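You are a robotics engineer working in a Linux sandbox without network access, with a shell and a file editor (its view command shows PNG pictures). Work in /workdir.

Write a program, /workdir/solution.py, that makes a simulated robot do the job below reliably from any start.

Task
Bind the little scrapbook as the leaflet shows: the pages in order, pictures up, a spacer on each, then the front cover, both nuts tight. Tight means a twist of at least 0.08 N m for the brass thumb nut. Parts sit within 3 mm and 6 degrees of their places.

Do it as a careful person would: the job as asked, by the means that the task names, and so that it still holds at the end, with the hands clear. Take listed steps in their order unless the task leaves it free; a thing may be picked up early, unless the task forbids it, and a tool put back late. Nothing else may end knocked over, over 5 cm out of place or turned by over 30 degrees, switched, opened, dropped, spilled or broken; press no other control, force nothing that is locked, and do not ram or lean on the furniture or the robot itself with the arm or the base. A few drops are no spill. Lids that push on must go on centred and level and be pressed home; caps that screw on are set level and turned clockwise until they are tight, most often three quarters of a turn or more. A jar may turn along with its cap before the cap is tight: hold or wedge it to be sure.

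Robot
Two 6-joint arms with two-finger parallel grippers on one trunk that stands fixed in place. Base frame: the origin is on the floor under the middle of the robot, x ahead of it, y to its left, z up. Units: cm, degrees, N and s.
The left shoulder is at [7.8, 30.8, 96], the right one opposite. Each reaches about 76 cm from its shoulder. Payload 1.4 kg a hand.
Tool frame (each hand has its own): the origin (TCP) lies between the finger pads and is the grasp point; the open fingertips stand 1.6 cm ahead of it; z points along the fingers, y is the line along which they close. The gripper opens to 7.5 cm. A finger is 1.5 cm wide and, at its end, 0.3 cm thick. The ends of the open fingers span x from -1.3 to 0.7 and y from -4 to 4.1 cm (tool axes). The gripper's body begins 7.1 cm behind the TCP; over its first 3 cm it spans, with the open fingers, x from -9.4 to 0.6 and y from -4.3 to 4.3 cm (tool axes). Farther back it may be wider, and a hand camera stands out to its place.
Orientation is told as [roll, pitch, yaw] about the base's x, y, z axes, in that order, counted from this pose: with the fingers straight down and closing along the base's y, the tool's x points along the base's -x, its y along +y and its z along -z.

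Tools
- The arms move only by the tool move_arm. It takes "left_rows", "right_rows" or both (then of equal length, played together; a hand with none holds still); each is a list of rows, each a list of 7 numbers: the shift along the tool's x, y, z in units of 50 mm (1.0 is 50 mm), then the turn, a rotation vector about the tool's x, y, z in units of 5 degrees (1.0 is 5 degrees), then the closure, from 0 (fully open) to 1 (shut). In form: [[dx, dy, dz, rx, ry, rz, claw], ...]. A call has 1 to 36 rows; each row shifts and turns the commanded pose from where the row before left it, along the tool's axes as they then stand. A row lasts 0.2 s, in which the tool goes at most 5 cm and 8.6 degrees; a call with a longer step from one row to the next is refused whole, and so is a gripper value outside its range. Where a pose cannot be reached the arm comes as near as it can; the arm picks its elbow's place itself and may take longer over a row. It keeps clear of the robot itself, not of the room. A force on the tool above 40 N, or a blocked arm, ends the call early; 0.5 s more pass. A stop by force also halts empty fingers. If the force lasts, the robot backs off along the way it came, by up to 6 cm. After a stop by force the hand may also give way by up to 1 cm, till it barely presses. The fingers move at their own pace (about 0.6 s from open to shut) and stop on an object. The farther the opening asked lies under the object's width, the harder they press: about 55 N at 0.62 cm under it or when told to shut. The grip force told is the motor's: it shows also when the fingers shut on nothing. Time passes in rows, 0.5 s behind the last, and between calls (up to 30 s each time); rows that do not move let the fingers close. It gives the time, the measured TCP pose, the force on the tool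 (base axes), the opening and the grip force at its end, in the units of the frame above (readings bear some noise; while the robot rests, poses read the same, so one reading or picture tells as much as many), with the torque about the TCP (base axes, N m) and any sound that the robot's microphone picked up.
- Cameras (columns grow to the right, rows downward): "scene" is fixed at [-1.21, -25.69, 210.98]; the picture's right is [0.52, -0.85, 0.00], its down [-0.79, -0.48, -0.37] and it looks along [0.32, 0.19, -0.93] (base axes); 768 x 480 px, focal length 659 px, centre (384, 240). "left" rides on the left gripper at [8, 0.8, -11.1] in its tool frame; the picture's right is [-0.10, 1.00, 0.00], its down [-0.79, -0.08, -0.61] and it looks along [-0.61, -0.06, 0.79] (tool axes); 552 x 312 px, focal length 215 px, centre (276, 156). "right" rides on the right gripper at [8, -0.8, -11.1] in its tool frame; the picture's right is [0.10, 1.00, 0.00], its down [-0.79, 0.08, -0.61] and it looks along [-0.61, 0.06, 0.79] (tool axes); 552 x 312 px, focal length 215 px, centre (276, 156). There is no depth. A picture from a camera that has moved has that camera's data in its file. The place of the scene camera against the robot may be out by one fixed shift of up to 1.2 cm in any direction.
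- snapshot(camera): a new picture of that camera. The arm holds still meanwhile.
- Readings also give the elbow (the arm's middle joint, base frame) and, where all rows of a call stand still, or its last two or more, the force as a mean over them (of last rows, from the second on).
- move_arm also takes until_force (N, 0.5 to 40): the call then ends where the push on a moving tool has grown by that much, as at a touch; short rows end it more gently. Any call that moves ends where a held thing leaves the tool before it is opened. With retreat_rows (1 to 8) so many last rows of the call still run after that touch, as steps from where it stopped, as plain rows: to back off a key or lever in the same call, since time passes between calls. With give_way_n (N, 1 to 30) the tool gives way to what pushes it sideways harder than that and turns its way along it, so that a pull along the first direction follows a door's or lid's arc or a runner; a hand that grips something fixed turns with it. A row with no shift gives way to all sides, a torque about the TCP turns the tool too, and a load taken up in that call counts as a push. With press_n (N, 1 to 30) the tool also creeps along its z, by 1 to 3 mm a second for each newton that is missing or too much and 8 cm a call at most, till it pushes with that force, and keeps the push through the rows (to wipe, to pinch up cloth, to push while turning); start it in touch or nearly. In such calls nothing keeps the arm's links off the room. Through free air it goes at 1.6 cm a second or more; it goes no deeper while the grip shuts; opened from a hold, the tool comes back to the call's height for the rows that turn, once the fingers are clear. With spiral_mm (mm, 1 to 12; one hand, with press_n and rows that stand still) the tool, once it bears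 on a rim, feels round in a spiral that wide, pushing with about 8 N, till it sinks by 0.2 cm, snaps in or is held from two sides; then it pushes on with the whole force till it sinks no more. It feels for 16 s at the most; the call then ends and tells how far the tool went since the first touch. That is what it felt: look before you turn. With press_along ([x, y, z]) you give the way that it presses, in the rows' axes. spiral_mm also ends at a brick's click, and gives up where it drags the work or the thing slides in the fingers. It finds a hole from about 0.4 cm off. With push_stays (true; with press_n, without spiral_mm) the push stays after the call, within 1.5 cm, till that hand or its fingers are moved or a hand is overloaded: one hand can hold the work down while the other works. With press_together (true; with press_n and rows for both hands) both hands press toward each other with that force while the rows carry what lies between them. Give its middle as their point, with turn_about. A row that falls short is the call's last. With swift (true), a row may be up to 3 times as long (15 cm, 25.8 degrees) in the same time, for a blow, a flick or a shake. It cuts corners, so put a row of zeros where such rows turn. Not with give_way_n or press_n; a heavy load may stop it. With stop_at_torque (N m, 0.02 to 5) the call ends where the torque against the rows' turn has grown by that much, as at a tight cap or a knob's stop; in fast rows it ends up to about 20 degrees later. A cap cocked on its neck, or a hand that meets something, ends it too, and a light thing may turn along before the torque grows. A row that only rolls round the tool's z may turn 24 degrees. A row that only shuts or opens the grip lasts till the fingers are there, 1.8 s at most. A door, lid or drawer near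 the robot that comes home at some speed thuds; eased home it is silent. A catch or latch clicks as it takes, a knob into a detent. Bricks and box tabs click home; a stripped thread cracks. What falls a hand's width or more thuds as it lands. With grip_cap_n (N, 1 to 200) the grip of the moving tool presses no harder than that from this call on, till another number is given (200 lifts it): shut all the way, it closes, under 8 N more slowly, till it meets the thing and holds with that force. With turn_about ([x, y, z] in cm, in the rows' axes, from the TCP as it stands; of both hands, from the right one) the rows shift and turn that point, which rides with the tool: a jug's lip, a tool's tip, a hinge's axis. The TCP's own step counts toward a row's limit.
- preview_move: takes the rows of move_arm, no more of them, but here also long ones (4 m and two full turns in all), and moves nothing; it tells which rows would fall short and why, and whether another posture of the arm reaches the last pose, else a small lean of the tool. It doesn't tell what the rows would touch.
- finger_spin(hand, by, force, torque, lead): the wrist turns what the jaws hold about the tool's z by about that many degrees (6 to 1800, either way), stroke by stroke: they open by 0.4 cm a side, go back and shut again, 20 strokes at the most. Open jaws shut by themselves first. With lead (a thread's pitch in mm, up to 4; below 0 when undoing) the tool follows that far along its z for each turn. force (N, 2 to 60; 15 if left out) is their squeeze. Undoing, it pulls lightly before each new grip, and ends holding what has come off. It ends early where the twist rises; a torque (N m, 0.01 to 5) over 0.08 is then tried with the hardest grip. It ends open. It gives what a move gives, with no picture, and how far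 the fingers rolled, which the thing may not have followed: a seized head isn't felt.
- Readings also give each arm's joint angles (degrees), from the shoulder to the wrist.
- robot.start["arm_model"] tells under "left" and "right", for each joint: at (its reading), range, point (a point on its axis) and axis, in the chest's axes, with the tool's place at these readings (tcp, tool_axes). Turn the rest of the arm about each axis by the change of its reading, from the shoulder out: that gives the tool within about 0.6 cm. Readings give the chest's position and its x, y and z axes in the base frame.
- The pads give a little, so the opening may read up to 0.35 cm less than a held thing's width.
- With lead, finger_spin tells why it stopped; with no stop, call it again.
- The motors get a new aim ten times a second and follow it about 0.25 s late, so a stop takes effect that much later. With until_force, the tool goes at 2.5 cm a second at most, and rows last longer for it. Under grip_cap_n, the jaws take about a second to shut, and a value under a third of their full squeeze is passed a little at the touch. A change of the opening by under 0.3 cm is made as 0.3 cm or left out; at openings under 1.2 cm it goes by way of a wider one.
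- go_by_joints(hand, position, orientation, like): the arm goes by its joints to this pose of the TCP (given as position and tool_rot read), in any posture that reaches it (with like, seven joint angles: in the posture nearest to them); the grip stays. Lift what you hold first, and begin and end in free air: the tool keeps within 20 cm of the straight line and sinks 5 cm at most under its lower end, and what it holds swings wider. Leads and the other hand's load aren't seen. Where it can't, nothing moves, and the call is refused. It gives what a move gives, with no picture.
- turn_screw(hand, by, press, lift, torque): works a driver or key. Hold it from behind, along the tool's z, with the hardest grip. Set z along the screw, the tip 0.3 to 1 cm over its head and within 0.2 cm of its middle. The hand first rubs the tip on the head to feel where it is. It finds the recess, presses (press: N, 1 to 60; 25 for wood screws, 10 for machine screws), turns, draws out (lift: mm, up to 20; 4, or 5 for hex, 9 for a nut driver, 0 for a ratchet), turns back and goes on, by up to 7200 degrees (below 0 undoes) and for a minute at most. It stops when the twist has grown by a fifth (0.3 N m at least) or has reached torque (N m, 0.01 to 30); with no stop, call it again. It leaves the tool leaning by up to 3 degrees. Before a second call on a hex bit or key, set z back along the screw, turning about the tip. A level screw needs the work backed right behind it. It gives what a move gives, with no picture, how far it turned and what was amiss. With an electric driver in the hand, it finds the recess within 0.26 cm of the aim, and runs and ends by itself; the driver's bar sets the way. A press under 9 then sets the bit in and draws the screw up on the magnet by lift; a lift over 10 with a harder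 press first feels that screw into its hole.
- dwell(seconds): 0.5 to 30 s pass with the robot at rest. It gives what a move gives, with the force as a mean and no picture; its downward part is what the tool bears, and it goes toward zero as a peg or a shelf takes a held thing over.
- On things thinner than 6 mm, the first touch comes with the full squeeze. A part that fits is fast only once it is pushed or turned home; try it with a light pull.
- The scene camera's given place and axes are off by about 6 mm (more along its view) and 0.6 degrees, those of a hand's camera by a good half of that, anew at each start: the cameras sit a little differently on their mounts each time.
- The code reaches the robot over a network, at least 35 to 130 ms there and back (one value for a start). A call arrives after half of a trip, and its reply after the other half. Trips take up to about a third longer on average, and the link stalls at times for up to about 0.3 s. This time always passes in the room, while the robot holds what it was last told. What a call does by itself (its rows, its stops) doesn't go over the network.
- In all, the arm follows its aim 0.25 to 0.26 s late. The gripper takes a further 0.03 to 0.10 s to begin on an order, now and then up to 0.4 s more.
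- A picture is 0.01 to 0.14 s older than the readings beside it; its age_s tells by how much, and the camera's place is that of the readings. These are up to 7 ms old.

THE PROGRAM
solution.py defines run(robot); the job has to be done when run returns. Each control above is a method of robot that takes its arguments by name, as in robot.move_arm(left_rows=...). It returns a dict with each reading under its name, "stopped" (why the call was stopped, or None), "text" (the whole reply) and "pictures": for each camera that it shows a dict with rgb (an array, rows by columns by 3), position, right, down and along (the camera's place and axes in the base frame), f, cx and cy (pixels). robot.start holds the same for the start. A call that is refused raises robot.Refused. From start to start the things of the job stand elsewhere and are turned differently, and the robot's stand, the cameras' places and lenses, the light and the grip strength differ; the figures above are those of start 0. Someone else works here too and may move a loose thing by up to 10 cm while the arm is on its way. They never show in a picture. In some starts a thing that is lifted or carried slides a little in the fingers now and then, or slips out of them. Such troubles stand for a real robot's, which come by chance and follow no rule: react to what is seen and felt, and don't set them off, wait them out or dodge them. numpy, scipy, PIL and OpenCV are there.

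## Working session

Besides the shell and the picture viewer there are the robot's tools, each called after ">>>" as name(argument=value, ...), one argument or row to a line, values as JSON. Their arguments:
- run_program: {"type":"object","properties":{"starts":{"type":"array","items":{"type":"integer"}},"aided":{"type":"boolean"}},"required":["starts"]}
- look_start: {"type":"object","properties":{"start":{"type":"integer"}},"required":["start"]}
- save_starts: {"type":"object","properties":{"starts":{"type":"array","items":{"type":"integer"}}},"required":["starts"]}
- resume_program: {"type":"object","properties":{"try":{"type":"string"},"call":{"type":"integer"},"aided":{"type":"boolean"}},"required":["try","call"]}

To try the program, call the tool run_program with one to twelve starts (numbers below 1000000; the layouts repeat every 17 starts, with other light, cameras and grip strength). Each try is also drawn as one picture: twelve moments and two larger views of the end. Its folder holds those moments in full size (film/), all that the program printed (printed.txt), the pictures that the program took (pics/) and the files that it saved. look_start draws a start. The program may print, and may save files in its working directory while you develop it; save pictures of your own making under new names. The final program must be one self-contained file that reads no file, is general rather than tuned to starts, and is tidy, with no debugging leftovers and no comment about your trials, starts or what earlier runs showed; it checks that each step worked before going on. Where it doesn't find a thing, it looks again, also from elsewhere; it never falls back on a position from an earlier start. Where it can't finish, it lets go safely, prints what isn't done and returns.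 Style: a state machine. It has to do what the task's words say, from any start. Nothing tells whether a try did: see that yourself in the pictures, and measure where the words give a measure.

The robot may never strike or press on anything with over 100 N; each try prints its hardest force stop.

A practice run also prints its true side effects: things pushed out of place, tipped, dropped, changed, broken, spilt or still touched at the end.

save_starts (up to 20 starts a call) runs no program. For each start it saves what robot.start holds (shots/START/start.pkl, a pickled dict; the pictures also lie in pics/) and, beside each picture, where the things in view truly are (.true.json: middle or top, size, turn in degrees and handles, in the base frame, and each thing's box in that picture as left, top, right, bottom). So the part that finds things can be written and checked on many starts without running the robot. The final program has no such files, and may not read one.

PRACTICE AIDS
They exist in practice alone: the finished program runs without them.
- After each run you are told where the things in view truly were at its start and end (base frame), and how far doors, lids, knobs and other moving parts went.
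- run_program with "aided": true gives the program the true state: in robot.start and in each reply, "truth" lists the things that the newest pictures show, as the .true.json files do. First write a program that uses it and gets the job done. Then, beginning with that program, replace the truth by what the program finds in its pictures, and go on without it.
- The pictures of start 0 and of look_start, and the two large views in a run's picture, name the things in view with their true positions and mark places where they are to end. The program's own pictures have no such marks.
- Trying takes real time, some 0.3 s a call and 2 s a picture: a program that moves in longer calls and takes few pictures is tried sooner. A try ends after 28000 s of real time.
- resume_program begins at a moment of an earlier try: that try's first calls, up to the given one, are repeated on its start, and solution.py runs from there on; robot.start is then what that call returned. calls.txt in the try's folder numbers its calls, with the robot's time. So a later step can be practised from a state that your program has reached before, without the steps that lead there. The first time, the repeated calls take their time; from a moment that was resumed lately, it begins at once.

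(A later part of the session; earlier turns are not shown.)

```bash
cd /workdir; cat src/f_scene.py
```

```text
# ---------------------------------------------------------------- scene

PAGES = ('blue', 'yellow', 'green', 'pink')
TABLE_ZONE, BOOK_ZONE = np.add(BOARD, (-12, -1, -14, 14)), (-8, 8, -15, 6)
BOOK_PLAY = spread((0.07, 0.07, 0.015), (0.1, 0.1, 0.8))


class Part(Body):
    """A loose thing. Its frame rides with the board, a hand or the book, and with nothing while it is not found."""

    def __init__(self, name, shape, belief):
        super().__init__(name, shape, Frame(belief))
        self.level_known = self.bound = False

    @property
    def known(self):
        return self.frame.parent is not None

    @property
    def held(self):
        return isinstance(self.frame.parent, Arm)

    @property
    def size_doubt(self):
        """The ends of a held spacer hardly show against the fingers."""
        return self.shape.size_doubt + 0.03 * (self.held and self.name == 'spacer')

    def loosen(self, shift, degrees):
        """Allows for a motion of the part: between the pads of a hand, mostly downward; on what it lies on; or freely."""
        degrees = degrees * (0.2 if self.shape.round else 0.4 if self.held and not self.shape.long else 1)
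        if self.held:
            self.frame.loosen(0, np.multiply(degrees, (0.15, 1, 0.15)))
            self.frame.loosen(np.multiply(shift, (0.22, 0.22, 1)), 0, self.frame.parent.pose[:3, :3].T)
        elif self.level_known:
            self.frame.loosen((shift, shift, 0), (0, 0, degrees))
        else:
            self.frame.loosen(shift, degrees)

    def forget(self):
        self.frame.parent, self.level_known, self.bound = None, False, False
        self.shape = NUT if self.shape.round else self.shape


class Scene:
    """What is known of the arms and the things, and how pictures add to it."""

    def __init__(self, robot):
        self.belief, self.matches = Belief(), {}
        self.arms = [Arm(robot, self.belief, name) for name in ('left', 'right')]
        self.board, self.board_known = Frame(self.belief), False
        self.book = Frame(self.belief, self.board, deviations=0.5 * BOOK_PLAY)
        self.ground, self.cradle = Body('board', board_shape(), self.board), Body('cradle', cradle_shape(), self.board)
        self.back, self.rests = Body('back', back_shape(), self.book), Body('rests', rests_shape(), self.board)
        self.fixture = [self.ground, self.cradle, self.back, Body('posts', posts_shape(), self.book), self.rests]
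        shapes = [(name + ' page', page_shape(COLOURS[name])) for name in PAGES]
        shapes += [('front cover', front_shape())] + [('spacer', spacer_shape())] * 4 + [('nut', NUT)] * 2
        self.parts = [Part(name, shape, self.belief) for name, shape in shapes]
        self.nuts = self.parts[-2:]

    @property
    def bodies(self):
        return self.fixture + [part for part in self.parts if part.known]

    @property
    def covers(self):
        return [body for arm in self.arms for body in arm.covers()]

    @property
    def stack(self):
        return sorted((part for part in self.parts if part.bound and not part.shape.round), key=lambda part: part.frame.local[2, 3])

    @property
    def stack_top(self):
        return BACK_TOP + sum(part.shape.thickness for part in self.stack)

    def in_book(self, body):
        return inv(self.book.pose) @ body.pose

    def doubt(self, view, body):
        """By how many pixels a body may lie off in a view."""
        point = body.pose[:3, 3]
        motion = body.frame.motion(point) - view.camera.motion(point)
        return np.sqrt(np.trace(motion[:3] @ self.belief.cov @ motion[:3].T) / 2) * view.focus / np.linalg.norm(point - view.eye)

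    def fit(self, view, wanted, reach, prior):
        """Moves the belief's mean to fit the wanted bodies' edges. Gives their matches and the new covariance."""
        belief = self.belief
        while True:
            view.follow()
            edges = measure_edges(view, self.bodies, self.covers, wanted, reach)
            if not edges:
                return {}, belief.cov
            for tolerance in np.maximum(0.5, 0.6 * reach * 0.6 ** np.arange(4)):
                information, pull = map(sum, zip(*(group.equations(view, tolerance) for group in edges)))
                system = np.eye(len(prior)) + belief.cov @ information
                belief.mean = belief.mean + np.linalg.solve(system, belief.cov @ pull + prior - belief.mean)
                view.follow()
            if reach <= 2:
                cov = np.linalg.solve(system, belief.cov)
                return {group.body: group.match(view) for group in edges}, (cov + cov.T) / 2
            reach = max(2, round(reach / 2.2))

    def draws(self, count):
        return np.random.default_rng(0).multivariate_normal(self.belief.mean, self.belief.cov, count, method='eigh')

    def coarse_starts(self, view, count):
        """The likely values of the belief under which the models' colours fall best on the picture's."""
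        pixels = view.grid(6)
        depth, colour, owner = view.cast(self.bodies + self.covers, pixels)
        use = np.isfinite(colour).all(1) & (owner < len(self.bodies))
        if not use.any():
            return []
        points = view.eye + depth[use, None] * view.rays(pixels[use])
        _, kind, sizes = np.unique(colour[use], axis=0, return_inverse=True, return_counts=True)
        weights, expected = 1 / np.sqrt(sizes[kind.ravel()]), colour_features(colour[use])
        features = colour_features(cv2.blur(view.rgb, (3, 3)) / view.gain)
        draws, scores = self.draws(800), []
        for motion in (draws - self.belief.mean) @ (view.camera.motion(view.eye) - self.board.motion(view.eye)).T:
            spots = view.project(points, nudge(view.pose, motion))[0]
            column, row = np.clip(spots.round(), 0, view.size - 1).astype(int).T
            scores.append(weights @ np.exp(-0.5 * (((features[row, column] - expected) / (0.13, 0.15, 0.4)) ** 2).sum(1)))
        return draws[np.argsort(scores)[::-1][:count]]

    def best_fit(self, view, wanted, reach, starts, enough=SURE_MATCH, possible=lambda: True):
        """Fits the wanted bodies from one start after the other, till they match: score, matches and state."""
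        belief, prior = self.belief, self.belief.mean.copy()
        best, mostly_covered = (0, {}, belief.state), [self.rests, *self.stack[:-2]]
        for belief.mean in starts:
            matches, cov = self.fit(view, wanted, reach, prior)
            telling = [match for body, match in matches.items() if match > GOOD_MATCH or body not in mostly_covered]
            if telling and np.mean(telling) > best[0] and possible():
                best = np.mean(telling), matches, (belief.mean, cov)
            if best[0] > enough:
                break
        belief.mean = prior
        view.follow()
        return best

    def register(self, view):
        """Fits all that is known to a view, and learns from the bodies that match. Tells whether it fitted."""
        belief, prior = self.belief, self.belief.mean.copy()
        view.follow()
        view.balance(self.bodies + self.covers)
        reach = int(np.clip(2.5 * self.doubt(view, self.ground), 3, 12))
        best = self.best_fit(view, self.bodies, reach, [prior])
        if best[0] < SURE_MATCH:
            best = max(best, self.best_fit(view, self.bodies, 7, self.coarse_starts(view, 5)), key=lambda fit: fit[0])
        score, matches, (mean, cov) = best
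        self.matches = matches if score > 0.45 else {}
        if self.matches:
            belief.mean = mean
            fitting = [body for body, match in self.matches.items() if match > body.shape.least_match]
            belief.cov = self.fit(view, fitting, 2, prior)[1] if 0 < len(fitting) < len(self.matches) else cov
            view.balance(self.bodies + self.covers)
        view.follow()
        return bool(self.matches)

    def follow(self, view, part, enough):
        """Looks round a part's place for a better fit, in case that it has slid or tipped: the farther off, the better.

        A nut's bottom rim looks like its top rim, so a slide of about its height is not believed.
        """
        place, farthest = part.middle, 0.65 * NUT_HEIGHT if part.shape is CROWN else np.inf

        def possible():
            return np.linalg.norm(part.middle - place) < farthest and not self.sunk(part)

        for shift, degrees, gain in ((0.25, 4, 0.1), (0.6, 12, 0.25)):
            if self.matches.get(part, 1) > enough:
                break
            before = self.belief.state
            part.loosen(shift, degrees)
            match, _, state = self.best_fit(view, [part], 6, [self.belief.mean, *self.draws(8)], 0.88, possible)
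            if match > max(GOOD_MATCH, self.matches[part] + gain):
                note('FOLLOWED', part.name, self.matches[part], match, state[0][part.frame.slot] - before[0][part.frame.slot])
                self.belief.state, self.matches[part] = state, match
            else:
                self.belief.state = before
            view.follow()

    def sees(self, part):
        return part.known and self.matches.get(part, 0) > part.shape.least_match

    def look(self, arm, focus=None):
        """Takes a picture and learns from it, most of all about one part."""
        view = arm.photograph()
        self.belief.fade(self.book.slot, 0.99, BOOK_PLAY)
        for part in self.parts:
            if not part.bound:
                part.loosen(0.01, 0.6 if part.held else 0.08)
        if not self.register(view):
            raise Setback('a picture shows nothing that is known')
        if arm.opening and not arm.fingers_found:
            self.find_fingers(arm, view)
        if focus and focus.known and (focus.held or focus.shape is not CROWN):
            self.follow(view, focus, GOOD_MATCH if focus.held and focus.shape is not CROWN else SURE_MATCH)
        for part in self.parts:
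            if self.sees(part) and not part.level_known and part.frame.parent is self.board:
                self.set_level(part)
        return view

    def shake_book(self):
        """Allows for the book having moved in its cradle, and the parts on their posts."""
        self.belief.fade(self.book.slot, 0.85, BOOK_PLAY)
        for part in self.stack:
            part.frame.loosen((0.02, 0.02, 0.005), (0, 0, 0.5))

    def find_fingers(self, arm, view):
        """Learns from the open fingers' outline how the camera sits on the hand."""
        _, matches, state = self.best_fit(view, arm.fingers, 8, [self.belief.mean, *self.draws(60)], 0.82)
        arm.fingers_found = min(matches.get(finger, 0) for finger in arm.fingers) > GOOD_MATCH
        note('fingers', arm.name, *matches.values(), state[0][arm.camera.slot])
        if arm.fingers_found:
            self.belief.state = state
            view.follow()

    def bears(self, nut, foot):
        """Whether a nut can stand with its foot at a point on the board's frame: on something, and not in anything."""
        under, inside = (min(body.gap(apply(self.board.pose, foot + rise * Z)) for body in self.bodies if body is not nut)
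                         for rise in (-0.1, 0.45))
        return under < 0.3 and inside > 0.25

    def set_level(self, part):
        """Takes in that a part lies flat on a rest, the board, the table or the book, once only one can be meant."""
        place, slot, is_nut = part.frame.local, part.frame.slot, part.shape.round
        slant, doubts = 90 * round(tilt(place) / 90) * is_nut, self.belief.cov[slot, slot][2, :3]
        floor = place[2, 3] - {0: 0, 90: NUT_RADIUS, 180: NUT_HEIGHT + 0.05}[slant]
        foot = np.r_[apply(place, part.shape.middle)[:2], floor]
        if is_nut:
            levels = [level for level in (*LEVELS, self.stack_top) if abs(level - floor) < 0.3 + 2.5 * np.sqrt(doubts[2])
                      and self.bears(part, foot + (level - floor) * doubts / doubts[2])]
        else:
            levels = [level for level in LEVELS if abs(level - floor) < 0.2 and doubts[2] < 0.12 ** 2]
        if len(levels) == 1 and abs(tilt(place) - slant) < (15 if is_nut else 3):
            part.frame.anchor = pose(turn(unit(np.cross(Z, place[:3, 2])), slant - tilt(place)) @ place[:3, :3], place[:3, 3])
            self.belief.mean[slot] = change_between(part.frame.anchor, place)
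            self.belief.tell(slot.start + 2, levels[0] - floor, 0.02)
            for index in (slot.start + 3, slot.start + 4):
                self.belief.tell(index, 0, np.radians(0.3))
            part.level_known = True

    def hider(self, view, bodies, twins=()):
        """A test for the points, given as pixels and depths, that bodies or hands hide or that lie over a twin."""
        pixels = np.stack(np.meshgrid(*(np.arange(1, size, 3) for size in view.size)), -1)
        depth, _, owner = view.cast([*twins, *bodies, *self.covers], pixels)
        depth[(owner >= 0) & (owner < len(twins))] = 0
        depth = cv2.erode(np.minimum(depth, 1e3).reshape(pixels.shape[:2]), np.ones((2, 2)))
        return lambda pixels, far: depth[(pixels[:, 1] // 3).astype(int), (pixels[:, 0] // 3).astype(int)] < far - 0.1

    def find_board(self, view):
        """Looks for the back cover's white sheet on the green board."""
        features = colour_features(view.rgb)
        green = (features[..., :2] < 0.03).all(2) & (features[..., :2].sum(2) < -0.22)
        green &= view.rgb[..., 1] > np.percentile(view.rgb[..., 1], 20)
        if green.mean() < 0.04:
            return view
        view.gain = np.median(view.rgb[green], axis=0) / COLOURS['board']
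        before = self.belief.state
        plane = pose(at=(0, 0, BOOK_HEIGHT + BACK_TOP))
        for guess in sum(colour_guesses(view, self.back.shape, plane, (20, 80, -50, 50), self.hider(view, []), 3), []):
            self.board.put(None, raised(guess, -BACK_TOP), spread((2, 2, 0.1), (0, 0, 6)))
            if self.register(view) and min(self.matches.get(body, 0) for body in self.fixture[:3]) > 0.82:
                self.board_known = True
                break
            self.belief.state = before
        return view

    def confirm(self, view, part):
        """From close by, makes sure how a part lies, as other ways may have fitted from afar. Tells whether it lies as believed."""
        believed, match, frame = part.pose, self.matches.get(part, 0), part.frame
        before, needed = (self.belief.state, frame.parent, frame.anchor, part.level_known), merit(part, match) + 0.1
        note('merit', match, needed)
        if needed < 0.92:
            found = self.try_tips(view, part, *self.level_places(part))
            change = np.abs(apply(part.pose, np.outer((0, 1), Z)) - apply(believed, np.outer((0, 1), Z))).max()
            if match > part.shape.least_match and (not found or change < 0.25 or merit(part, self.matches[part]) < needed):
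                self.belief.state, frame.parent, frame.anchor, part.level_known = before
                view.follow()
        if part.known and part.shape.round and shows_wrong_face(view, part):
            frame.put(self.board, inv(self.board.pose) @ part.pose @ NUT.turned(turn(X, 180)), spread(0.15, 4))
            part.level_known = False
        return part.known and np.allclose(part.pose, believed)

    def review(self, view):
        """In an overview, follows the loose parts, and forgets those that are gone from their place."""
        for part in self.parts:
            if part.known and not part.bound and part in self.matches and np.linalg.norm(part.middle - view.eye) < 42:
                self.follow(view, part, GOOD_MATCH)
                if self.matches[part] < FAIR_MATCH:
                    note('GONE', part.name, self.matches[part], part.frame.local)
                    part.forget()

    def places_by_colour(self, view, part, level, zone):
        """Lists of level poses on the board's frame, a list for each spot that has the part's colour."""
        rise = 0.6 * part.shape.high[2]
        twins = [other for other in self.parts if other.known and other.name == part.name]
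        hidden = self.hider(view, self.bodies[1:], twins)
        guesses = colour_guesses(view, part.shape, raised(self.board.pose, level + rise), zone, hidden, 3)
        return [[raised(inv(self.board.pose) @ guess, -rise) for guess in ways] for ways in guesses]

    def search(self, view, part):
        """Looks in a view for a part that lies level on its rests, the board or the table."""
        level, deviations = (BOARD_LEVEL, (1, 1, 0)) if part.shape.round else (REST_LEVEL - 0.2, (4, 4, 8))
        return any(self.try_places(view, part, self.board, places, spread((0.8, 0.8, 0.6), deviations), SURE_MATCH)
                   for places in self.places_by_colour(view, part, level, TABLE_ZONE))

    def search_posts(self, view, part):
        """Looks in a view for a part that sits on the posts, at any height."""
        heights = np.arange(self.stack_top, POST_TOP + 0.15, 0.3)
        if part.shape.round:
            part.shape, places = CROWN, [pose(at=foot + height * Z) for foot in HOLES for height in heights]
            return self.try_places(view, part, self.book, places, spread((0.05, 0.05, 0.1), (1, 1, 0)), GOOD_MATCH)
        places = [pose(rotation(sag * (height - self.stack_top) / 10 * X), height * Z)
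                  for height in heights for sag in range(1 + part.shape.long)]
        return self.try_places(view, part, self.book, places, spread((0.1, 0.1, 0.2), (4, 4, 2)), GOOD_MATCH)

    def search_fallen(self, view, part):
        """Looks in a view for a part that lies tipped in any way, on the board or on the book."""
        for level, zone in ((REST_LEVEL - 0.4, TABLE_ZONE), (self.stack_top + 0.3, BOOK_ZONE)):
            for places in self.places_by_colour(view, part, level, zone):
                if self.try_tips(view, part, *places):
                    return self.try_tips(view, part, *self.level_places(part))
        return False

    def level_places(self, part):
        """The level poses on the board's frame that have the part's middle and, either way round, its heading."""
        place = inv(self.board.pose) @ pose(turn(Z, heading(part.pose)), part.middle) @ pose(at=-part.shape.middle)
        return [place @ part.shape.turned(turn(Z, half)) for half in ((0, 180) if part.shape.long else (0,))]

    def try_tips(self, view, part, *places):
        """Fits a part in all the ways that it may lie about some level places on the board's frame."""
        places = [place @ part.shape.turned(tip) for place in places for tip in part.shape.tips]
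        return self.try_places(view, part, self.board, places, spread(0.8, 10), GOOD_MATCH)

    def try_places(self, view, part, parent, places, deviations, least):
        """Fits a part from each of some places and keeps the best fit, if it is good enough."""
        before, results, part.level_known = self.belief.state, [], False
        for place in places:
            part.frame.put(parent, place, deviations)
            matches, cov = self.fit(view, [part], 5, self.belief.mean.copy())
            if matches.get(part, 0) > least and self.plausible(view, part):
                results.append((merit(part, matches[part]), matches[part], place, (self.belief.mean, cov)))
            self.belief.state = before
        if results:
            _, self.matches[part], part.frame.anchor, self.belief.state = max(results, key=lambda result: result[0])
            note('FOUND', part.name, self.matches[part], self.in_book(part), tilt(part.pose), len(places))
        else:
            part.forget()
        view.follow()
        return part.known

    def sunk(self, part):
        """Whether a part, as it is believed to lie, would reach into the book."""
        points = apply(self.in_book(part), 0.85 * part.shape.corners + 0.15 * part.shape.middle)
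        over = ((points > self.back.shape.low) & (points < self.back.shape.high))[:, :2].all(1)
        return (points[over, 2] < self.stack_top - 0.15).any()

    def plausible(self, view, part):
        """Whether a fitted part lies where a part can lie, apart from its twins, and has its colour in the picture."""
        out, _, height = apply(inv(self.board.pose), part.middle)
        twins = [other for other in self.parts if other.known and other.name == part.name and (other.shape.round or not other.bound)]
        if (out > TABLE_ZONE[1] or not TABLE_LEVEL - 0.4 < height < POST_TOP + 1.2 or self.cradle.gap(part.middle + 0.3 * Z) < 0.25
                or self.sunk(part) or any(other is not part and np.linalg.norm(other.middle - part.middle) < 1.2 for other in twins)):
            return False
        return self.coloured(view, part, 0.25)

    def coloured(self, view, part, least):
        """Whether the picture has a part's colour at its place. The flat parts' edges are alike, but their hues are not."""
        colours = view.colours_on(part, self.bodies + self.covers)
        if len(colours) < (4 if part.shape.round else 16) or colour_likeness(colours, part.shape, 0.65).mean() < least:
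            return False
        hue = np.median(colour_features(colours), axis=0)[:2]
        nearest = min(self.parts[:-2], key=lambda flat: np.linalg.norm(colour_features(flat.shape.colour)[:2] - hue))
        return part.shape.round or nearest.name == part.name
```

```bash
cd /workdir; cat src/g_plan.py
```

```text
# ---------------------------------------------------------------- planning

PAD = np.array([(x, 0, z) for x in np.arange(-2.2, 0.71, 0.05) for z in np.arange(0, 1.69, 0.04)
                if z < 1.95 - x and z < 2.2 + 1.05 * x])
FINGER = np.array([(x, y * (0.3 + 0.16 * (1.68 - z)), z) for y in (0, 1) for z in (1.68, 1.25, 0.5, -0.3, -1.2, -2.4, -4.5)
                   for x in np.linspace(max(z - 2.18, -7), min(1.95 - z, 0.7), int(3.8 - z))])
BODY = np.array([(x, y, z) for y in (-1, 0, 1) for x, y, z in (
    (9.7, 2.2 * y, -9.8), (11.2, 2.2 * y, -11.8), (6.3, 2.2 * y, -12.4), (-9.4, 5 * y, -7.1), (-5, 5 * y, -7.1),
    (0.8, 6 * y, -7.1), (-8.5, 4 * y, -16), (0, 4 * y, -16))])
TRAVEL_HEIGHT = BOOK_HEIGHT + POST_TOP + 4.5
NUT_OPENING, LONGEST_SWEEP = 3.0, 180
SPARE_SPOTS = ((-10.5, -6), (-10.5, -1), (-10.5, -11), (0, -33), (-13.5, 20))
LEANS, MOST_LEAN = range(-40, 41, 4), 48

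Grip = collections.namedtuple('Grip', 'arm hold width opening')


def both_fingers(opening):
    return np.vstack([(FINGER + opening / 2 * Y) * (1, side, 1) for side in (-1, 1)])


def hand_turn(side, lean):
    """Fingers down, turned by side about the upright, and leant so that the camera goes down."""
    return turn(Z, side) @ turn(Y, -lean) @ FINGERS_DOWN


def grip_pose(side, lean, tip_level, touch_level):
    """The tool over an origin, with the fingertips at one level and the pads' middle upright over it at another."""
    rot = hand_turn(side, lean)
    pad = PAD @ rot.T
    lift = tip_level - pad[:, 2].min()
    middle = pad[np.abs(pad[:, 2] + lift - touch_level) < 0.1].mean(0)
    return pose(rot, (-middle[0], -middle[1], lift))


def nut_grip(lean):
    return grip_pose(0, lean, 0.4, 0.8)


def cheapest(options, further):
    """The least total cost and its option. Options come with a first cost; further gives the rest for one of them."""
    best = np.inf, None
    for cost, option in sorted(options, key=lambda pair: pair[0]):
        if cost >= best[0]:
            break
        best = min(best, (cost + further(option), option), key=lambda pair: pair[0])
    return best


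class Obstacles:
    """Boxes round what the hands must keep off: the things, the board, and the room beyond the board."""

    def __init__(self, scene, spare=None):
        boxes = [(body.pose, solid.corners) for body in scene.bodies if body is not spare for solid in body.shape.solids]
        boxes += [(scene.board.pose, np.array(corners)) for corners in (
            [(BOARD[1] + 1.5, -60, -5), (60, 60, 25)], [(-10, BOARD[3] + 13, -5), (60, 90, 12)])]
        self.into = np.array([inv(place) for place, _ in boxes])
        self.low, self.high = (np.array([pick(corners, axis=0) for _, corners in boxes]) for pick in (np.min, np.max))

    def distance(self, points):
        local = points @ self.into[:, :3, :3].swapaxes(1, 2) + self.into[:, None, :3, 3]
        return np.maximum(self.low[:, None] - local, local - self.high[:, None]).max(2).min(0)

    def clear(self, tool, opening):
        """Whether the hand stays clear at a pose. The fingertips may come nearest."""
        fingers = both_fingers(opening)
        margins = np.r_[np.clip(0.3 * (1.0 - fingers[:, 2]), 0.07, 0.4), np.full(len(BODY), 0.8)]
        return (self.distance(apply(tool, np.vstack([fingers, BODY]))) > margins).all()

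    def pinched(self, tool, opening, width):
        """Whether the fingers, as they close to a width, meet something that the open ones straddle."""
        before, after = (self.distance(apply(tool, both_fingers(gap))) for gap in (opening, width - 0.2))
        return ((after < 0.07) & (before > after + 0.1)).any()

    def ease(self, arm, tools, opening=OPEN):
        """The least joint room over some poses; below zero if one of them can't be taken."""
        room = min(arm.room(tool) for tool in tools)
        upright = all(tilt(tool @ pose(FINGERS_DOWN)) < MOST_LEAN for tool in tools)
        return room if room < 0 or upright and all(self.clear(tool, opening) for tool in tools) else -1


def strain(room, least=3):
    return np.inf if room < least else max(0, 12 - room) ** 2 / 12


def over_posts(pitch, roll):
    """A flat part's pose in the book's axes, its lower hole at no height, its far end raised by pitch."""
    return pose(turn(X, -pitch) @ turn(Y, roll), (0, 0, HOLES[1, 0] * abs(np.sin(np.radians(roll)))))


def plan_threading(scene, obstacles, arm, part, hold, least=3):
    """The cheapest way to carry a flat part down the posts: the cost, and the part's pose at no height."""
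    def further(course):
        tools = [scene.book.pose @ raised(course, height) @ hold for height in (POST_TOP + 0.6, scene.stack_top + 0.8)]
        return strain(obstacles.ease(arm, tools), least)

    ways = itertools.product((1, 4, 7), (0, -3, 3, -6, 6, -8, 8), (0,) if part.shape.long else (0, 180))
    return cheapest([((pitch / 4) ** 2 + (roll / 3) ** 2, over_posts(pitch, roll) @ pose(turn(Z, half)))
                     for pitch, roll, half in ways], further)


def plan_view(scene, arm, target, distance):
    """A pose from which the arm's camera has a point in the clear part of its picture, or None."""
    toward, obstacles = target - arm.shoulder, Obstacles(scene)
    facing, best = np.degrees(np.arctan2(toward[1], toward[0])), (np.inf, None)
    for side, lean in itertools.product((0, -25, 25, -50, 50), (5, 15, 25, 35)):
        rot = hand_turn(facing + side, lean)
        tool = pose(rot, target - rot @ (arm.camera.anchor[:3, 3] + distance * unit(np.array([-0.36, 0, 0.93]))))
        room = obstacles.ease(arm, [tool]) if scene.board_known else arm.room(tool)
        best = min(best, (strain(room) + (side / 40) ** 2 + (lean / 20) ** 2, tool), key=lambda plan: plan[0])
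    return best[1]


def plan_sweep(scene, obstacles, arm, post, hold, least=5):
    """The headings, first and last, through which the arm can turn a nut clockwise on a post."""
    sides = range(170, -171, -10)
    tools = ([scene.book.pose @ pose(turn(Z, side), post + height * Z) @ hold for height in (POST_TOP + 0.4, POST_TOP - 0.65)]
             for side in sides)
    free = [obstacles.ease(arm, pair, NUT_OPENING) >= least for pair in tools]
    runs = [[side for side, _ in run] for good, run in itertools.groupby(zip(sides, free), key=lambda pair: pair[1]) if good]
    run = max(runs, key=len, default=[0])
    spare = max(0, run[0] - run[-1] - LONGEST_SWEEP) / 2
    return run[0] - spare, run[-1] + spare


def sweep_cost(sweep, lean):
    first, last = sweep
    return np.inf if first - last < 30 else 1000 / (first - last) + (lean / 25) ** 2


def plan_strokes(scene, nut, post):
    """The grip and sweep with which a nut on a post is screwed down in the fewest strokes."""
    obstacles = Obstacles(scene, nut)
    sweeps = {(arm, lean): plan_sweep(scene, obstacles, arm, post, nut_grip(lean))
              for arm, lean in itertools.product(scene.arms, range(5, 41, 5))}
    cost, way = cheapest([(way[0].name == 'left', way) for way in sweeps], lambda way: sweep_cost(sweeps[way], way[1]))
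    if cost == np.inf:
        raise Setback('no hand can turn the nut')
    return Grip(way[0], nut_grip(way[1]), 2 * NUT_RADIUS, NUT_OPENING), sweeps[way]


def plan_squaring(scene, tip_level):
    """The grip, told in the book's axes, that closes on the long sides of the stack."""
    obstacles, width = Obstacles(scene), 2 * scene.back.shape.high[0]
    options = [((lean / 20) ** 2, Grip(arm, pose(at=-7 * Y) @ grip_pose(side, lean, tip_level, 1.6), width, OPEN))
               for arm, side, lean in itertools.product(scene.arms, (-90, 90), LEANS)]
    return cheapest(options, lambda grip: strain(obstacles.ease(
        grip.arm, [scene.book.pose @ raised(grip.hold, height) for height in (0, 3)])))[1]


def grip_lines(part, any_line):
    """Where the fingers can close on a part: cost, a point at the part's underside, direction, width and thickness."""
    shape, place, width = part.shape, part.pose, 2 * part.shape.high[0]
    if shape.round:
        axis = place[:3, 2]
        ways = [turn(Z, side) @ X for side in range(0, 180, 15)] if abs(axis[2]) > 0.9 else [Z]
        return [(0, part.middle - 0.3 * np.hypot(*axis[:2]) * Z, unit(np.cross(axis, way)), width, 0) for way in ways]
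    lines = [(0, place[:3, 3], place[:3, 0], width, shape.thickness)]
    if any_line and shape.long:
        lines += [(0, apply(place, along * Y), place[:3, 0], width, shape.high[2]) for along in (-2.5, -5, -8)]
    elif any_line:
        lines += [(3, place[:3, 3], place[:3, 1], 2 * shape.high[1], shape.thickness)]
    return lines + [(cost + 1, point - abs(way[2]) * width / 2 * Z, unit(way * (1, 1, 0)), width * np.hypot(*way[:2]), thickness)
                    for cost, point, way, width, thickness in lines if any_line and abs(way[2]) > 0.08]


def grips(scene, obstacles, part, leans, any_line):
    """The grips that can be taken on a part, each with its cost and lean."""
    for cost, point, way, width, thickness in grip_lines(part, any_line):
        if abs(way[2]) > 0.6:
            continue
        across = unit(np.cross(Z, way))
        axes = pose(np.c_[way, across, np.cross(way, across)], point)
        openings = (min(OPEN, width + 2.4), width + 1)
        sizes = list(itertools.product(np.arange(-0.12, thickness - 0.02, 0.11), openings))
        for arm, side, lean in itertools.product(scene.arms, (-90, 90), leans):
            tool = axes @ grip_pose(side, lean, 0, 0.35)
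            room = min(arm.room(tool), arm.room(raised(tool, 1.5)))
            for tip, opening in sizes if room > 3 else ():
                if (all(obstacles.clear(raised(tool, tip + height), opening) for height in (0, 1.5))
                        and (part.frame.parent is scene.book or not obstacles.pinched(raised(tool, tip - 0.3), opening, width))):
                    yield (cost + strain(room) + 6 * tip + 2 * (opening < openings[0]) + 1, lean,
                           Grip(arm, inv(part.pose) @ raised(tool, tip), width, opening))
                    break


def plan_flat_grip(scene, part):
    """The grip with which a flat part is best taken straight to the posts; the camera should face their near side."""
    obstacles = Obstacles(scene, part)
    options = [(cost + ((lean - 8) / 10) ** 2 + 6 * part.shape.long * (grip.hold[1, 0] < 0), grip)
               for cost, lean, grip in grips(scene, obstacles, part, LEANS, False)]
    return cheapest(options, lambda grip: plan_threading(scene, obstacles, grip.arm, part, grip.hold)[0])[1]


def plan_nut_grip(scene, nut, post):
    """The grip with which an upright nut is best taken straight to a post."""
    if tilt(nut.pose) > 10:
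        return None
    obstacles = Obstacles(scene, nut)
    turning = functools.cache(lambda arm, lean: 0.3 * sweep_cost(plan_sweep(scene, obstacles, arm, post, nut_grip(lean)), 3 * lean))
    options = [(cost + ((heading(nut.pose @ grip.hold @ pose(FINGERS_DOWN)) - 30) / 60) ** 2, (grip, lean))
               for cost, lean, grip in grips(scene, obstacles, nut, range(0, 41, 5), False)]
    cost, way = cheapest(options, lambda way: turning(way[0].arm, way[1]))
    return way and way[0]


def plan_set_down(scene, obstacles, part, grip):
    """The cheapest way to set a held part down, level and the right way round if it can be: cost and the tool's pose."""
    shape, corners, options = part.shape, part.shape.corners, []
    outline = np.array(list(itertools.product(*(np.linspace(low - 0.5, high + 0.5, int(high - low) + 3)
                                                for low, high in zip(shape.low[:2], shape.high[:2])), [0])))
    for side, lean in itertools.product(range(-150, 181, 30), LEANS):
        rot = hand_turn(side, lean) @ grip.hold[:3, :3].T
        slope, askew = tilt(rot), abs(heading(rot)) * (not shape.round)
        if not shape.round and not shape.long:
            slope, askew = min(slope, 180 - slope), min(askew, 180 - askew)
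        cost, rise = (slope + askew) / 8 + (lean / 40) ** 2, 0.1 - (corners @ rot[2]).min()
        drop = max(0, -rise - (apply(grip.hold, FINGER) @ rot[2]).min())
        options += [(cost + 3 + 10 * drop + 0.1 * index, pose(rot, (*(spot - rot[:2] @ shape.middle), BOARD_LEVEL + rise + drop)))
                    for index, spot in enumerate(SPARE_SPOTS)]
        if slope < 5 and askew < 5 and not shape.round:
            options += [(cost, pose(rot, (*spot, REST_LEVEL + rise))) for spot in (LONG_RESTS if shape.long else SHORT_RESTS)]

    def further(place):
        tool = scene.board.pose @ raised(place, 0.1) @ grip.hold
        cost = strain(obstacles.ease(grip.arm, [tool, raised(tool, 2)], grip.width + 1.4))
        floor = apply(place, outline) * (1, 1, 0) + (apply(place, corners)[:, 2].min() + 0.25) * Z
        return cost if cost < np.inf and obstacles.distance(apply(scene.board.pose, floor)).min() > 0.3 else np.inf

    cost, place = cheapest(options, further)
    return cost, place if place is None else scene.board.pose @ place @ grip.hold


def plan_relay_grip(scene, part):
    """The grip with which a part that lies badly is best set down anew. A forward lean lets the camera see a nut's face."""
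    obstacles = Obstacles(scene, part)
    options = [(cost + (lean / 40) ** 2 + 2 * (lean < 0), grip) for cost, lean, grip in grips(scene, obstacles, part, LEANS[::2], True)]
    best_turn = lambda grip: min(tilt(hand_turn(0, lean) @ grip.hold[:3, :3].T) for lean in LEANS) / 8 * part.shape.round
    options = sorted([(cost + best_turn(grip), grip) for cost, grip in options], key=lambda pair: pair[0])[:25]
    return cheapest(options, lambda grip: plan_set_down(scene, obstacles, part, grip)[0] - best_turn(grip))[1]
```

```bash
cd /workdir; sed -n 1,300p src/h_job.py
```

```text
# ---------------------------------------------------------------- the job

ORDER = [name for colour in PAGES for name in (colour + ' page', 'spacer')]
ORDER += ['front cover', 'nut', 'nut', 'retightening', 'squaring']
TABLE_SPOTS = ((47, 6), (47, -12), (38, 15), (56, 0), (38, -25))
BOARD_SPOTS = ((-3, 18), (-3, -14), (-3, -33))
OUTER_SPOTS = ((-14, -8), (6, 2), (4, -24), (-14, -32), (2, -46), (-14, 20), (4, 30), (-14, -48))
SQUARING_SQUEEZE, FLAT_SQUEEZE, NUT_SQUEEZE, TIGHT_TWIST = 8, 14, 40, 0.15
MOST_SETBACKS, MOST_ATTEMPTS, MOST_STROKES = 14, 24, 90


def note(*words):
    pass


class Aim:
    """What the pushes that miss the posts tell: how the hand strays on its way down, and how the pictures err.

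    The error is kept as many guesses, spread most along the camera's ray.
    """

    def __init__(self, chance, ray=Z):
        self.guesses = chance.standard_t(4, (1500, 3)) * 0.07 + chance.standard_t(4, (1500, 1)) * 0.17 * ray
        self.weights, self.stray, self.error = np.ones(1500), np.zeros(3), np.zeros(3)

    @staticmethod
    def caught(offsets):
        return np.exp(-(np.hypot(offsets[..., 0], offsets[..., 1]) / 0.12) ** 3)

    def strayed(self, by):
        self.stray = np.clip(0.4 * self.stray + 0.6 * by, -0.12, 0.12)

    def blocked(self, hole):
        """Takes in that a hole has come down on a post's tip, and picks the error that now is the best bet."""
        places = hole - self.error + self.guesses
        self.weights = self.weights ** 0.93 * (1.1 - self.caught(places))
        odds = self.weights * (0.05 + np.exp(-0.5 * ((places[:, 2] - POST_TOP + 0.03) / 0.07) ** 2))
        bets = odds * self.caught(self.guesses[:, None] - self.guesses)
        self.error = np.clip(np.average(self.guesses, axis=0, weights=bets[bets.sum(1).argmax()]), -0.5, 0.5)


class Job:
    """The state machine: each state does one step, checks it and names the next state."""

    def __init__(self, robot):
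        self.robot, self.scene = robot, Scene(robot)
        self.todo, self.setbacks, self.chance = list(ORDER), 0, np.random.default_rng(0)
        self.part = self.arm = self.grip = self.after_pick = self.last_place = self.course = self.sweep = None
        self.aim, self.turned, self.strokes, self.firm_strokes = Aim(self.chance), 0, 0, 0
        self.state = self.start

    def run(self):
        while self.state:
            note('STATE', self.state.__name__, self.part and self.part.name)
            try:
                self.state = self.state()
            except (Setback, self.robot.Refused) as setback:
                note('SETBACK', setback)
                self.setbacks += 1
                if self.setbacks == MOST_SETBACKS:
                    print(f'Giving up: {setback}.')
                self.state = self.recover if self.setbacks < MOST_SETBACKS + 3 else None
        print('Not done: ' + ', '.join(self.todo) if self.todo else 'The scrapbook is bound.')

    # ---- looking

    def look(self):
        """Looks with the working hand, and tells whether the part at hand is seen."""
        self.scene.look(self.arm, self.part)
        return self.part is None or self.scene.sees(self.part)

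    def expect(self, where):
        if not self.look():
            raise Setback(f'the {self.part.name} is not seen {where}')

    def scan(self, spot, distance=32):
        """Looks at a spot for all that is not found yet; after setbacks, from other sides too."""
        scene = self.scene
        spot = spot + self.chance.uniform(-1, 1, 3) * (1, 1, 0) * min(self.setbacks // 2 * 2, 6)
        arms = sorted(scene.arms, key=lambda arm: np.linalg.norm(spot - arm.shoulder), reverse=self.setbacks % 4 == 3)
        views = [(arm, tool) for arm in arms if (tool := plan_view(scene, arm, spot, distance)) is not None]
        if not views:
            return
        arm, tool = views[0]
        self.use(arm)
        arm.travel(tool, TRAVEL_HEIGHT, OPEN)
        view = scene.look(arm) if scene.board_known else scene.find_board(arm.photograph())
        if not scene.board_known:
            return
        scene.review(view)
        if self.part and not self.part.known:
            searches = [scene.search_posts] + [scene.search] * (not self.part.shape.round) + [scene.search_fallen]
            any(search(view, self.part) for search in searches)
        for part in scene.parts:
            if not part.known:
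                scene.search(view, part)
        note('scan', arm.fingers_found, [part.name for part in scene.parts if not part.known])

    @property
    def post(self):
        """The foot of the post for the nut at hand: the one that it sits on, or else the farther free one."""
        if self.part.frame.parent is self.scene.book:
            return HOLES[int(self.part.frame.local[0, 3] > 0)]
        return HOLES[int(not any(nut.bound and nut.frame.local[0, 3] > 0 for nut in self.scene.nuts))]

    def hole_offsets(self):
        """Where the holes of the part at hand are, each told from the foot of its post."""
        place = pose(at=self.aim.error * self.part.held) @ self.scene.in_book(self.part)
        if self.part.shape.round:
            return place[None, :3, 3] - self.post
        return np.array(sorted(apply(place, HOLES), key=lambda hole: hole[0])) - HOLES

    def off_middle(self):
        return self.hole_offsets().mean(0) * (1, 1, 0)

    def holes(self, aside=0):
        """How far the holes miss their posts sideways, and the heights of the lower and the upper one."""
        offsets = self.hole_offsets() + aside
        note('holes', offsets.mean(0), offsets[:, 2].max() - offsets[:, 2].min(), self.scene.matches.get(self.part), self.arm.reply[self.arm.name + '_contact_force'][2])
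        return np.hypot(*offsets[:, :2].T).max(), offsets[:, 2].min(), offsets[:, 2].max()

    def seated(self):
        miss, _, high = self.holes()
        return miss < 0.3 and high < self.scene.stack_top + 0.25 and tilt(self.scene.in_book(self.part)) < 4

    def on_posts(self):
        """Whether both posts are in the holes. A spacer's height is seen less surely, so it has to be farther down."""
        miss, low, high = self.holes()
        return miss < 0.3 and (high < POST_TOP - 0.2 if self.part.shape.long else max(low + 0.15, high) < POST_TOP - 0.35)

    def threaded(self, within=0.3):
        """Whether the nut at hand may have caught its thread; all the more so if it is not seen well."""
        miss, low, _ = self.holes()
        doubt = 0.3 * (self.scene.matches.get(self.part, 0) < GOOD_MATCH)
        return miss < within + doubt and low < POST_TOP + 0.1 + doubt

    # ---- moving

    def park(self, arm):
        side = np.sign(arm.shoulder[1])
        arm.travel(pose(hand_turn(0, 10), (30, 37 * side, 94)), TRAVEL_HEIGHT + 3)

    def use(self, arm):
        if self.arm not in (None, arm):
            self.park(self.arm)
        self.arm = arm

    def take(self, grip):
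        if grip is None:
            raise Setback(f'no hand can reach for the {self.todo[0]}')
        self.use(grip.arm)
        self.grip = grip

    def lift(self, height=2.6):
        self.arm.shift(height * Z)

    def come_over(self, tool, height, opening=None):
        self.arm.travel(self.arm.within_reach(raised(tool, height)), TRAVEL_HEIGHT, opening)
        self.arm.confirm_aim()

    def come_down(self, frame, hold, hover, tolerance):
        """Lines the hand up over a pose that is told against a frame, then lowers it there."""
        arm = self.arm
        for _ in range(5):
            arm.approach(raised(frame.pose @ hold, hover))
            self.expect('under the hand')
            miss = change_between(arm.pose, raised(frame.pose @ hold, hover))[:3]
            note('hover', miss, self.scene.matches.get(self.part))
            if np.linalg.norm(miss) < tolerance:
                break
        for _ in range(3):
            self.lift(change_between(arm.pose, frame.pose @ hold)[2])
            self.expect('at the hand')
            miss = change_between(arm.pose, frame.pose @ hold)[:3]
            note('down', miss, self.scene.matches.get(self.part))
            if miss[2] > -0.15:
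                break
        if np.linalg.norm(miss) > 0.5:
            raise Setback('the hand does not come down where it should')

    def tool_for(self, height):
        """The tool's pose that has the held part on its course over the posts, at a height."""
        return self.scene.book.pose @ pose(at=height * Z - self.aim.stray - self.aim.error) @ self.course @ inv(self.part.frame.local)

    def plan_course(self):
        scene, hold, obstacles = self.scene, inv(self.part.frame.local), Obstacles(self.scene, self.part)
        if self.part.shape.round:
            ahead = pose(turn(Z, -heading(hold @ pose(FINGERS_DOWN))))
            self.sweep = plan_sweep(scene, obstacles, self.arm, self.post, ahead @ hold, 3)
            cost, self.course = sweep_cost(self.sweep, 0), pose(turn(Z, self.sweep[0]), self.post) @ ahead
        else:
            cost, self.course = plan_threading(scene, obstacles, self.arm, self.part, hold, 0)
        note('course', cost, self.course, self.sweep)
        if cost == np.inf:
            self.after_pick = self.set_down
            raise Setback(f'the posts are out of reach with this grip on the {self.part.name}')

    def align(self, clearance):
        """Brings the held part to a clearance over the posts. Gives its holes' miss sideways and their true clearance."""
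        self.arm.approach(self.tool_for(POST_TOP + clearance))
        self.expect('in the hand')
        miss, low, _ = self.holes(self.aim.stray)
        return miss, low - POST_TOP

    def push_down(self, depth, aside=np.zeros(3), sway=0):
        note('push', depth, aside, sway)
        self.arm.shift(self.scene.book.pose[:3, :3] @ aside - depth * Z, sway)
        self.part.loosen(0.02, 2)
        self.look()

    def wiggle(self, depth):
        """Sways a flat part that bears on a post's tip or shoulder, and draws it toward the middle."""
        self.push_down(depth, -2 * self.off_middle(), sway=4)

    def gauge_nut(self):
        """Pictures tell badly how far a held nut is from the camera; the height at which it meets its post tells it."""
        low, ray = self.holes()[1], unit(self.part.middle - self.arm.camera.pose[:3, 3])
        if not THREAD_START - 0.18 < low < POST_TOP + 0.08 and self.scene.matches.get(self.part, 0) > GOOD_MATCH:
            correction = self.arm.pose[:3, :3].T @ ray * np.clip((POST_TOP - 0.08 - low) / ray[2], -0.65, 0.65)
            self.part.frame.anchor = pose(at=correction) @ self.part.frame.anchor

    def twist(self, degrees, aside=np.zeros(3)):
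        """Turns the hand clockwise about the post, pressing lightly. Tells whether the twist rose."""
        arm, axis = self.arm, pose(at=apply(self.scene.book.pose, self.post))
        start = pose(at=self.scene.book.pose[:3, :3] @ aside) @ arm.pose
        angles = np.linspace(0, degrees, int(abs(degrees) / 7.5) + 2)[1:]
        firm = False
        try:
            arm.glide([raised(axis @ pose(turn(Z, -angle)) @ inv(axis) @ start, -0.7) for angle in angles],
                      grip=NUT_SQUEEZE, stop_at_torque=TIGHT_TWIST)
        except Stopped:
            firm = 'torque' in (arm.reply['stopped'] or '')
            if not firm:
                raise
        if abs(arm.width - 2 * NUT_RADIUS) > 0.3:
            raise Setback('the fingers do not hold the nut')
        self.turned = (heading(start @ inv(arm.pose)) - degrees / 2 + 180) % 360 - 180 + degrees / 2
        note('twist', self.turned, arm.width, firm, arm.reply[arm.name + '_wrist_torque'][2])
        return firm

    def grip_for(self, side, height=0.0):
        """The tool's pose round the nut on its post."""
        return self.scene.book.pose @ pose(turn(Z, side), self.post + (self.part.frame.local[2, 3] + height) * Z) @ self.grip.hold

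    def done(self):
        self.todo.pop(0)
        self.part, self.last_place, self.setbacks = None, None, 0
        self.strokes = self.firm_strokes = 0
        return self.choose

    # ---- states: finding and taking a part

    def start(self):
        for arm in self.scene.arms:
            arm.confirm_aim()
            self.park(arm)
        return self.survey

    def survey(self):
        for spot in TABLE_SPOTS:
            if not self.scene.board_known:
                self.scan(np.array([*spot, BOOK_HEIGHT]))
        if not self.scene.board_known:
            raise Setback('the book is not found')
        for spot in BOARD_SPOTS:
            self.scan(apply(self.scene.board.pose, (*spot, 0)))
        return self.choose

    def choose(self):
        scene = self.scene
        if not self.todo:
            return self.finish
        if self.todo[0] == 'squaring':
            return self.square
        if self.part is None and self.todo[0] == 'retightening':
            self.part, self.firm_strokes = max(scene.nuts, key=lambda nut: nut.frame.local[0, 3]), 1
        elif self.part is None:
            self.part = min((part for part in scene.parts if part.name == self.todo[0] and not part.bound),
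                            key=lambda part: (not part.known, not part.level_known, np.linalg.norm(part.frame.local[:2, 3])))
        part = self.part
        if not part.known:
            return self.find
        self.last_place = part.middle
        if part.shape.round and part.frame.parent is scene.book:
            return self.reach_nut
        if not part.shape.round and self.seated():
            return self.check_seat
        grip = plan_nut_grip(scene, part, self.post) if part.shape.round else plan_flat_grip(scene, part)
        self.after_pick = self.carry if grip else self.set_down
        grip = grip or plan_relay_grip(scene, part)
        if grip is None:
            part.forget()
        self.take(grip)
        note('grip', self.arm.name, self.after_pick.__name__, self.grip.hold, self.grip.width, self.grip.opening)
        return self.pick

    def find(self):
        """Looks where the part at hand was last, and then farther and farther round."""
        board, book = self.scene.board.pose, apply(self.scene.book.pose, -3 * Y)
        spots = [book] + [apply(board, (*spot, 0)) for spot in BOARD_SPOTS + OUTER_SPOTS]
```

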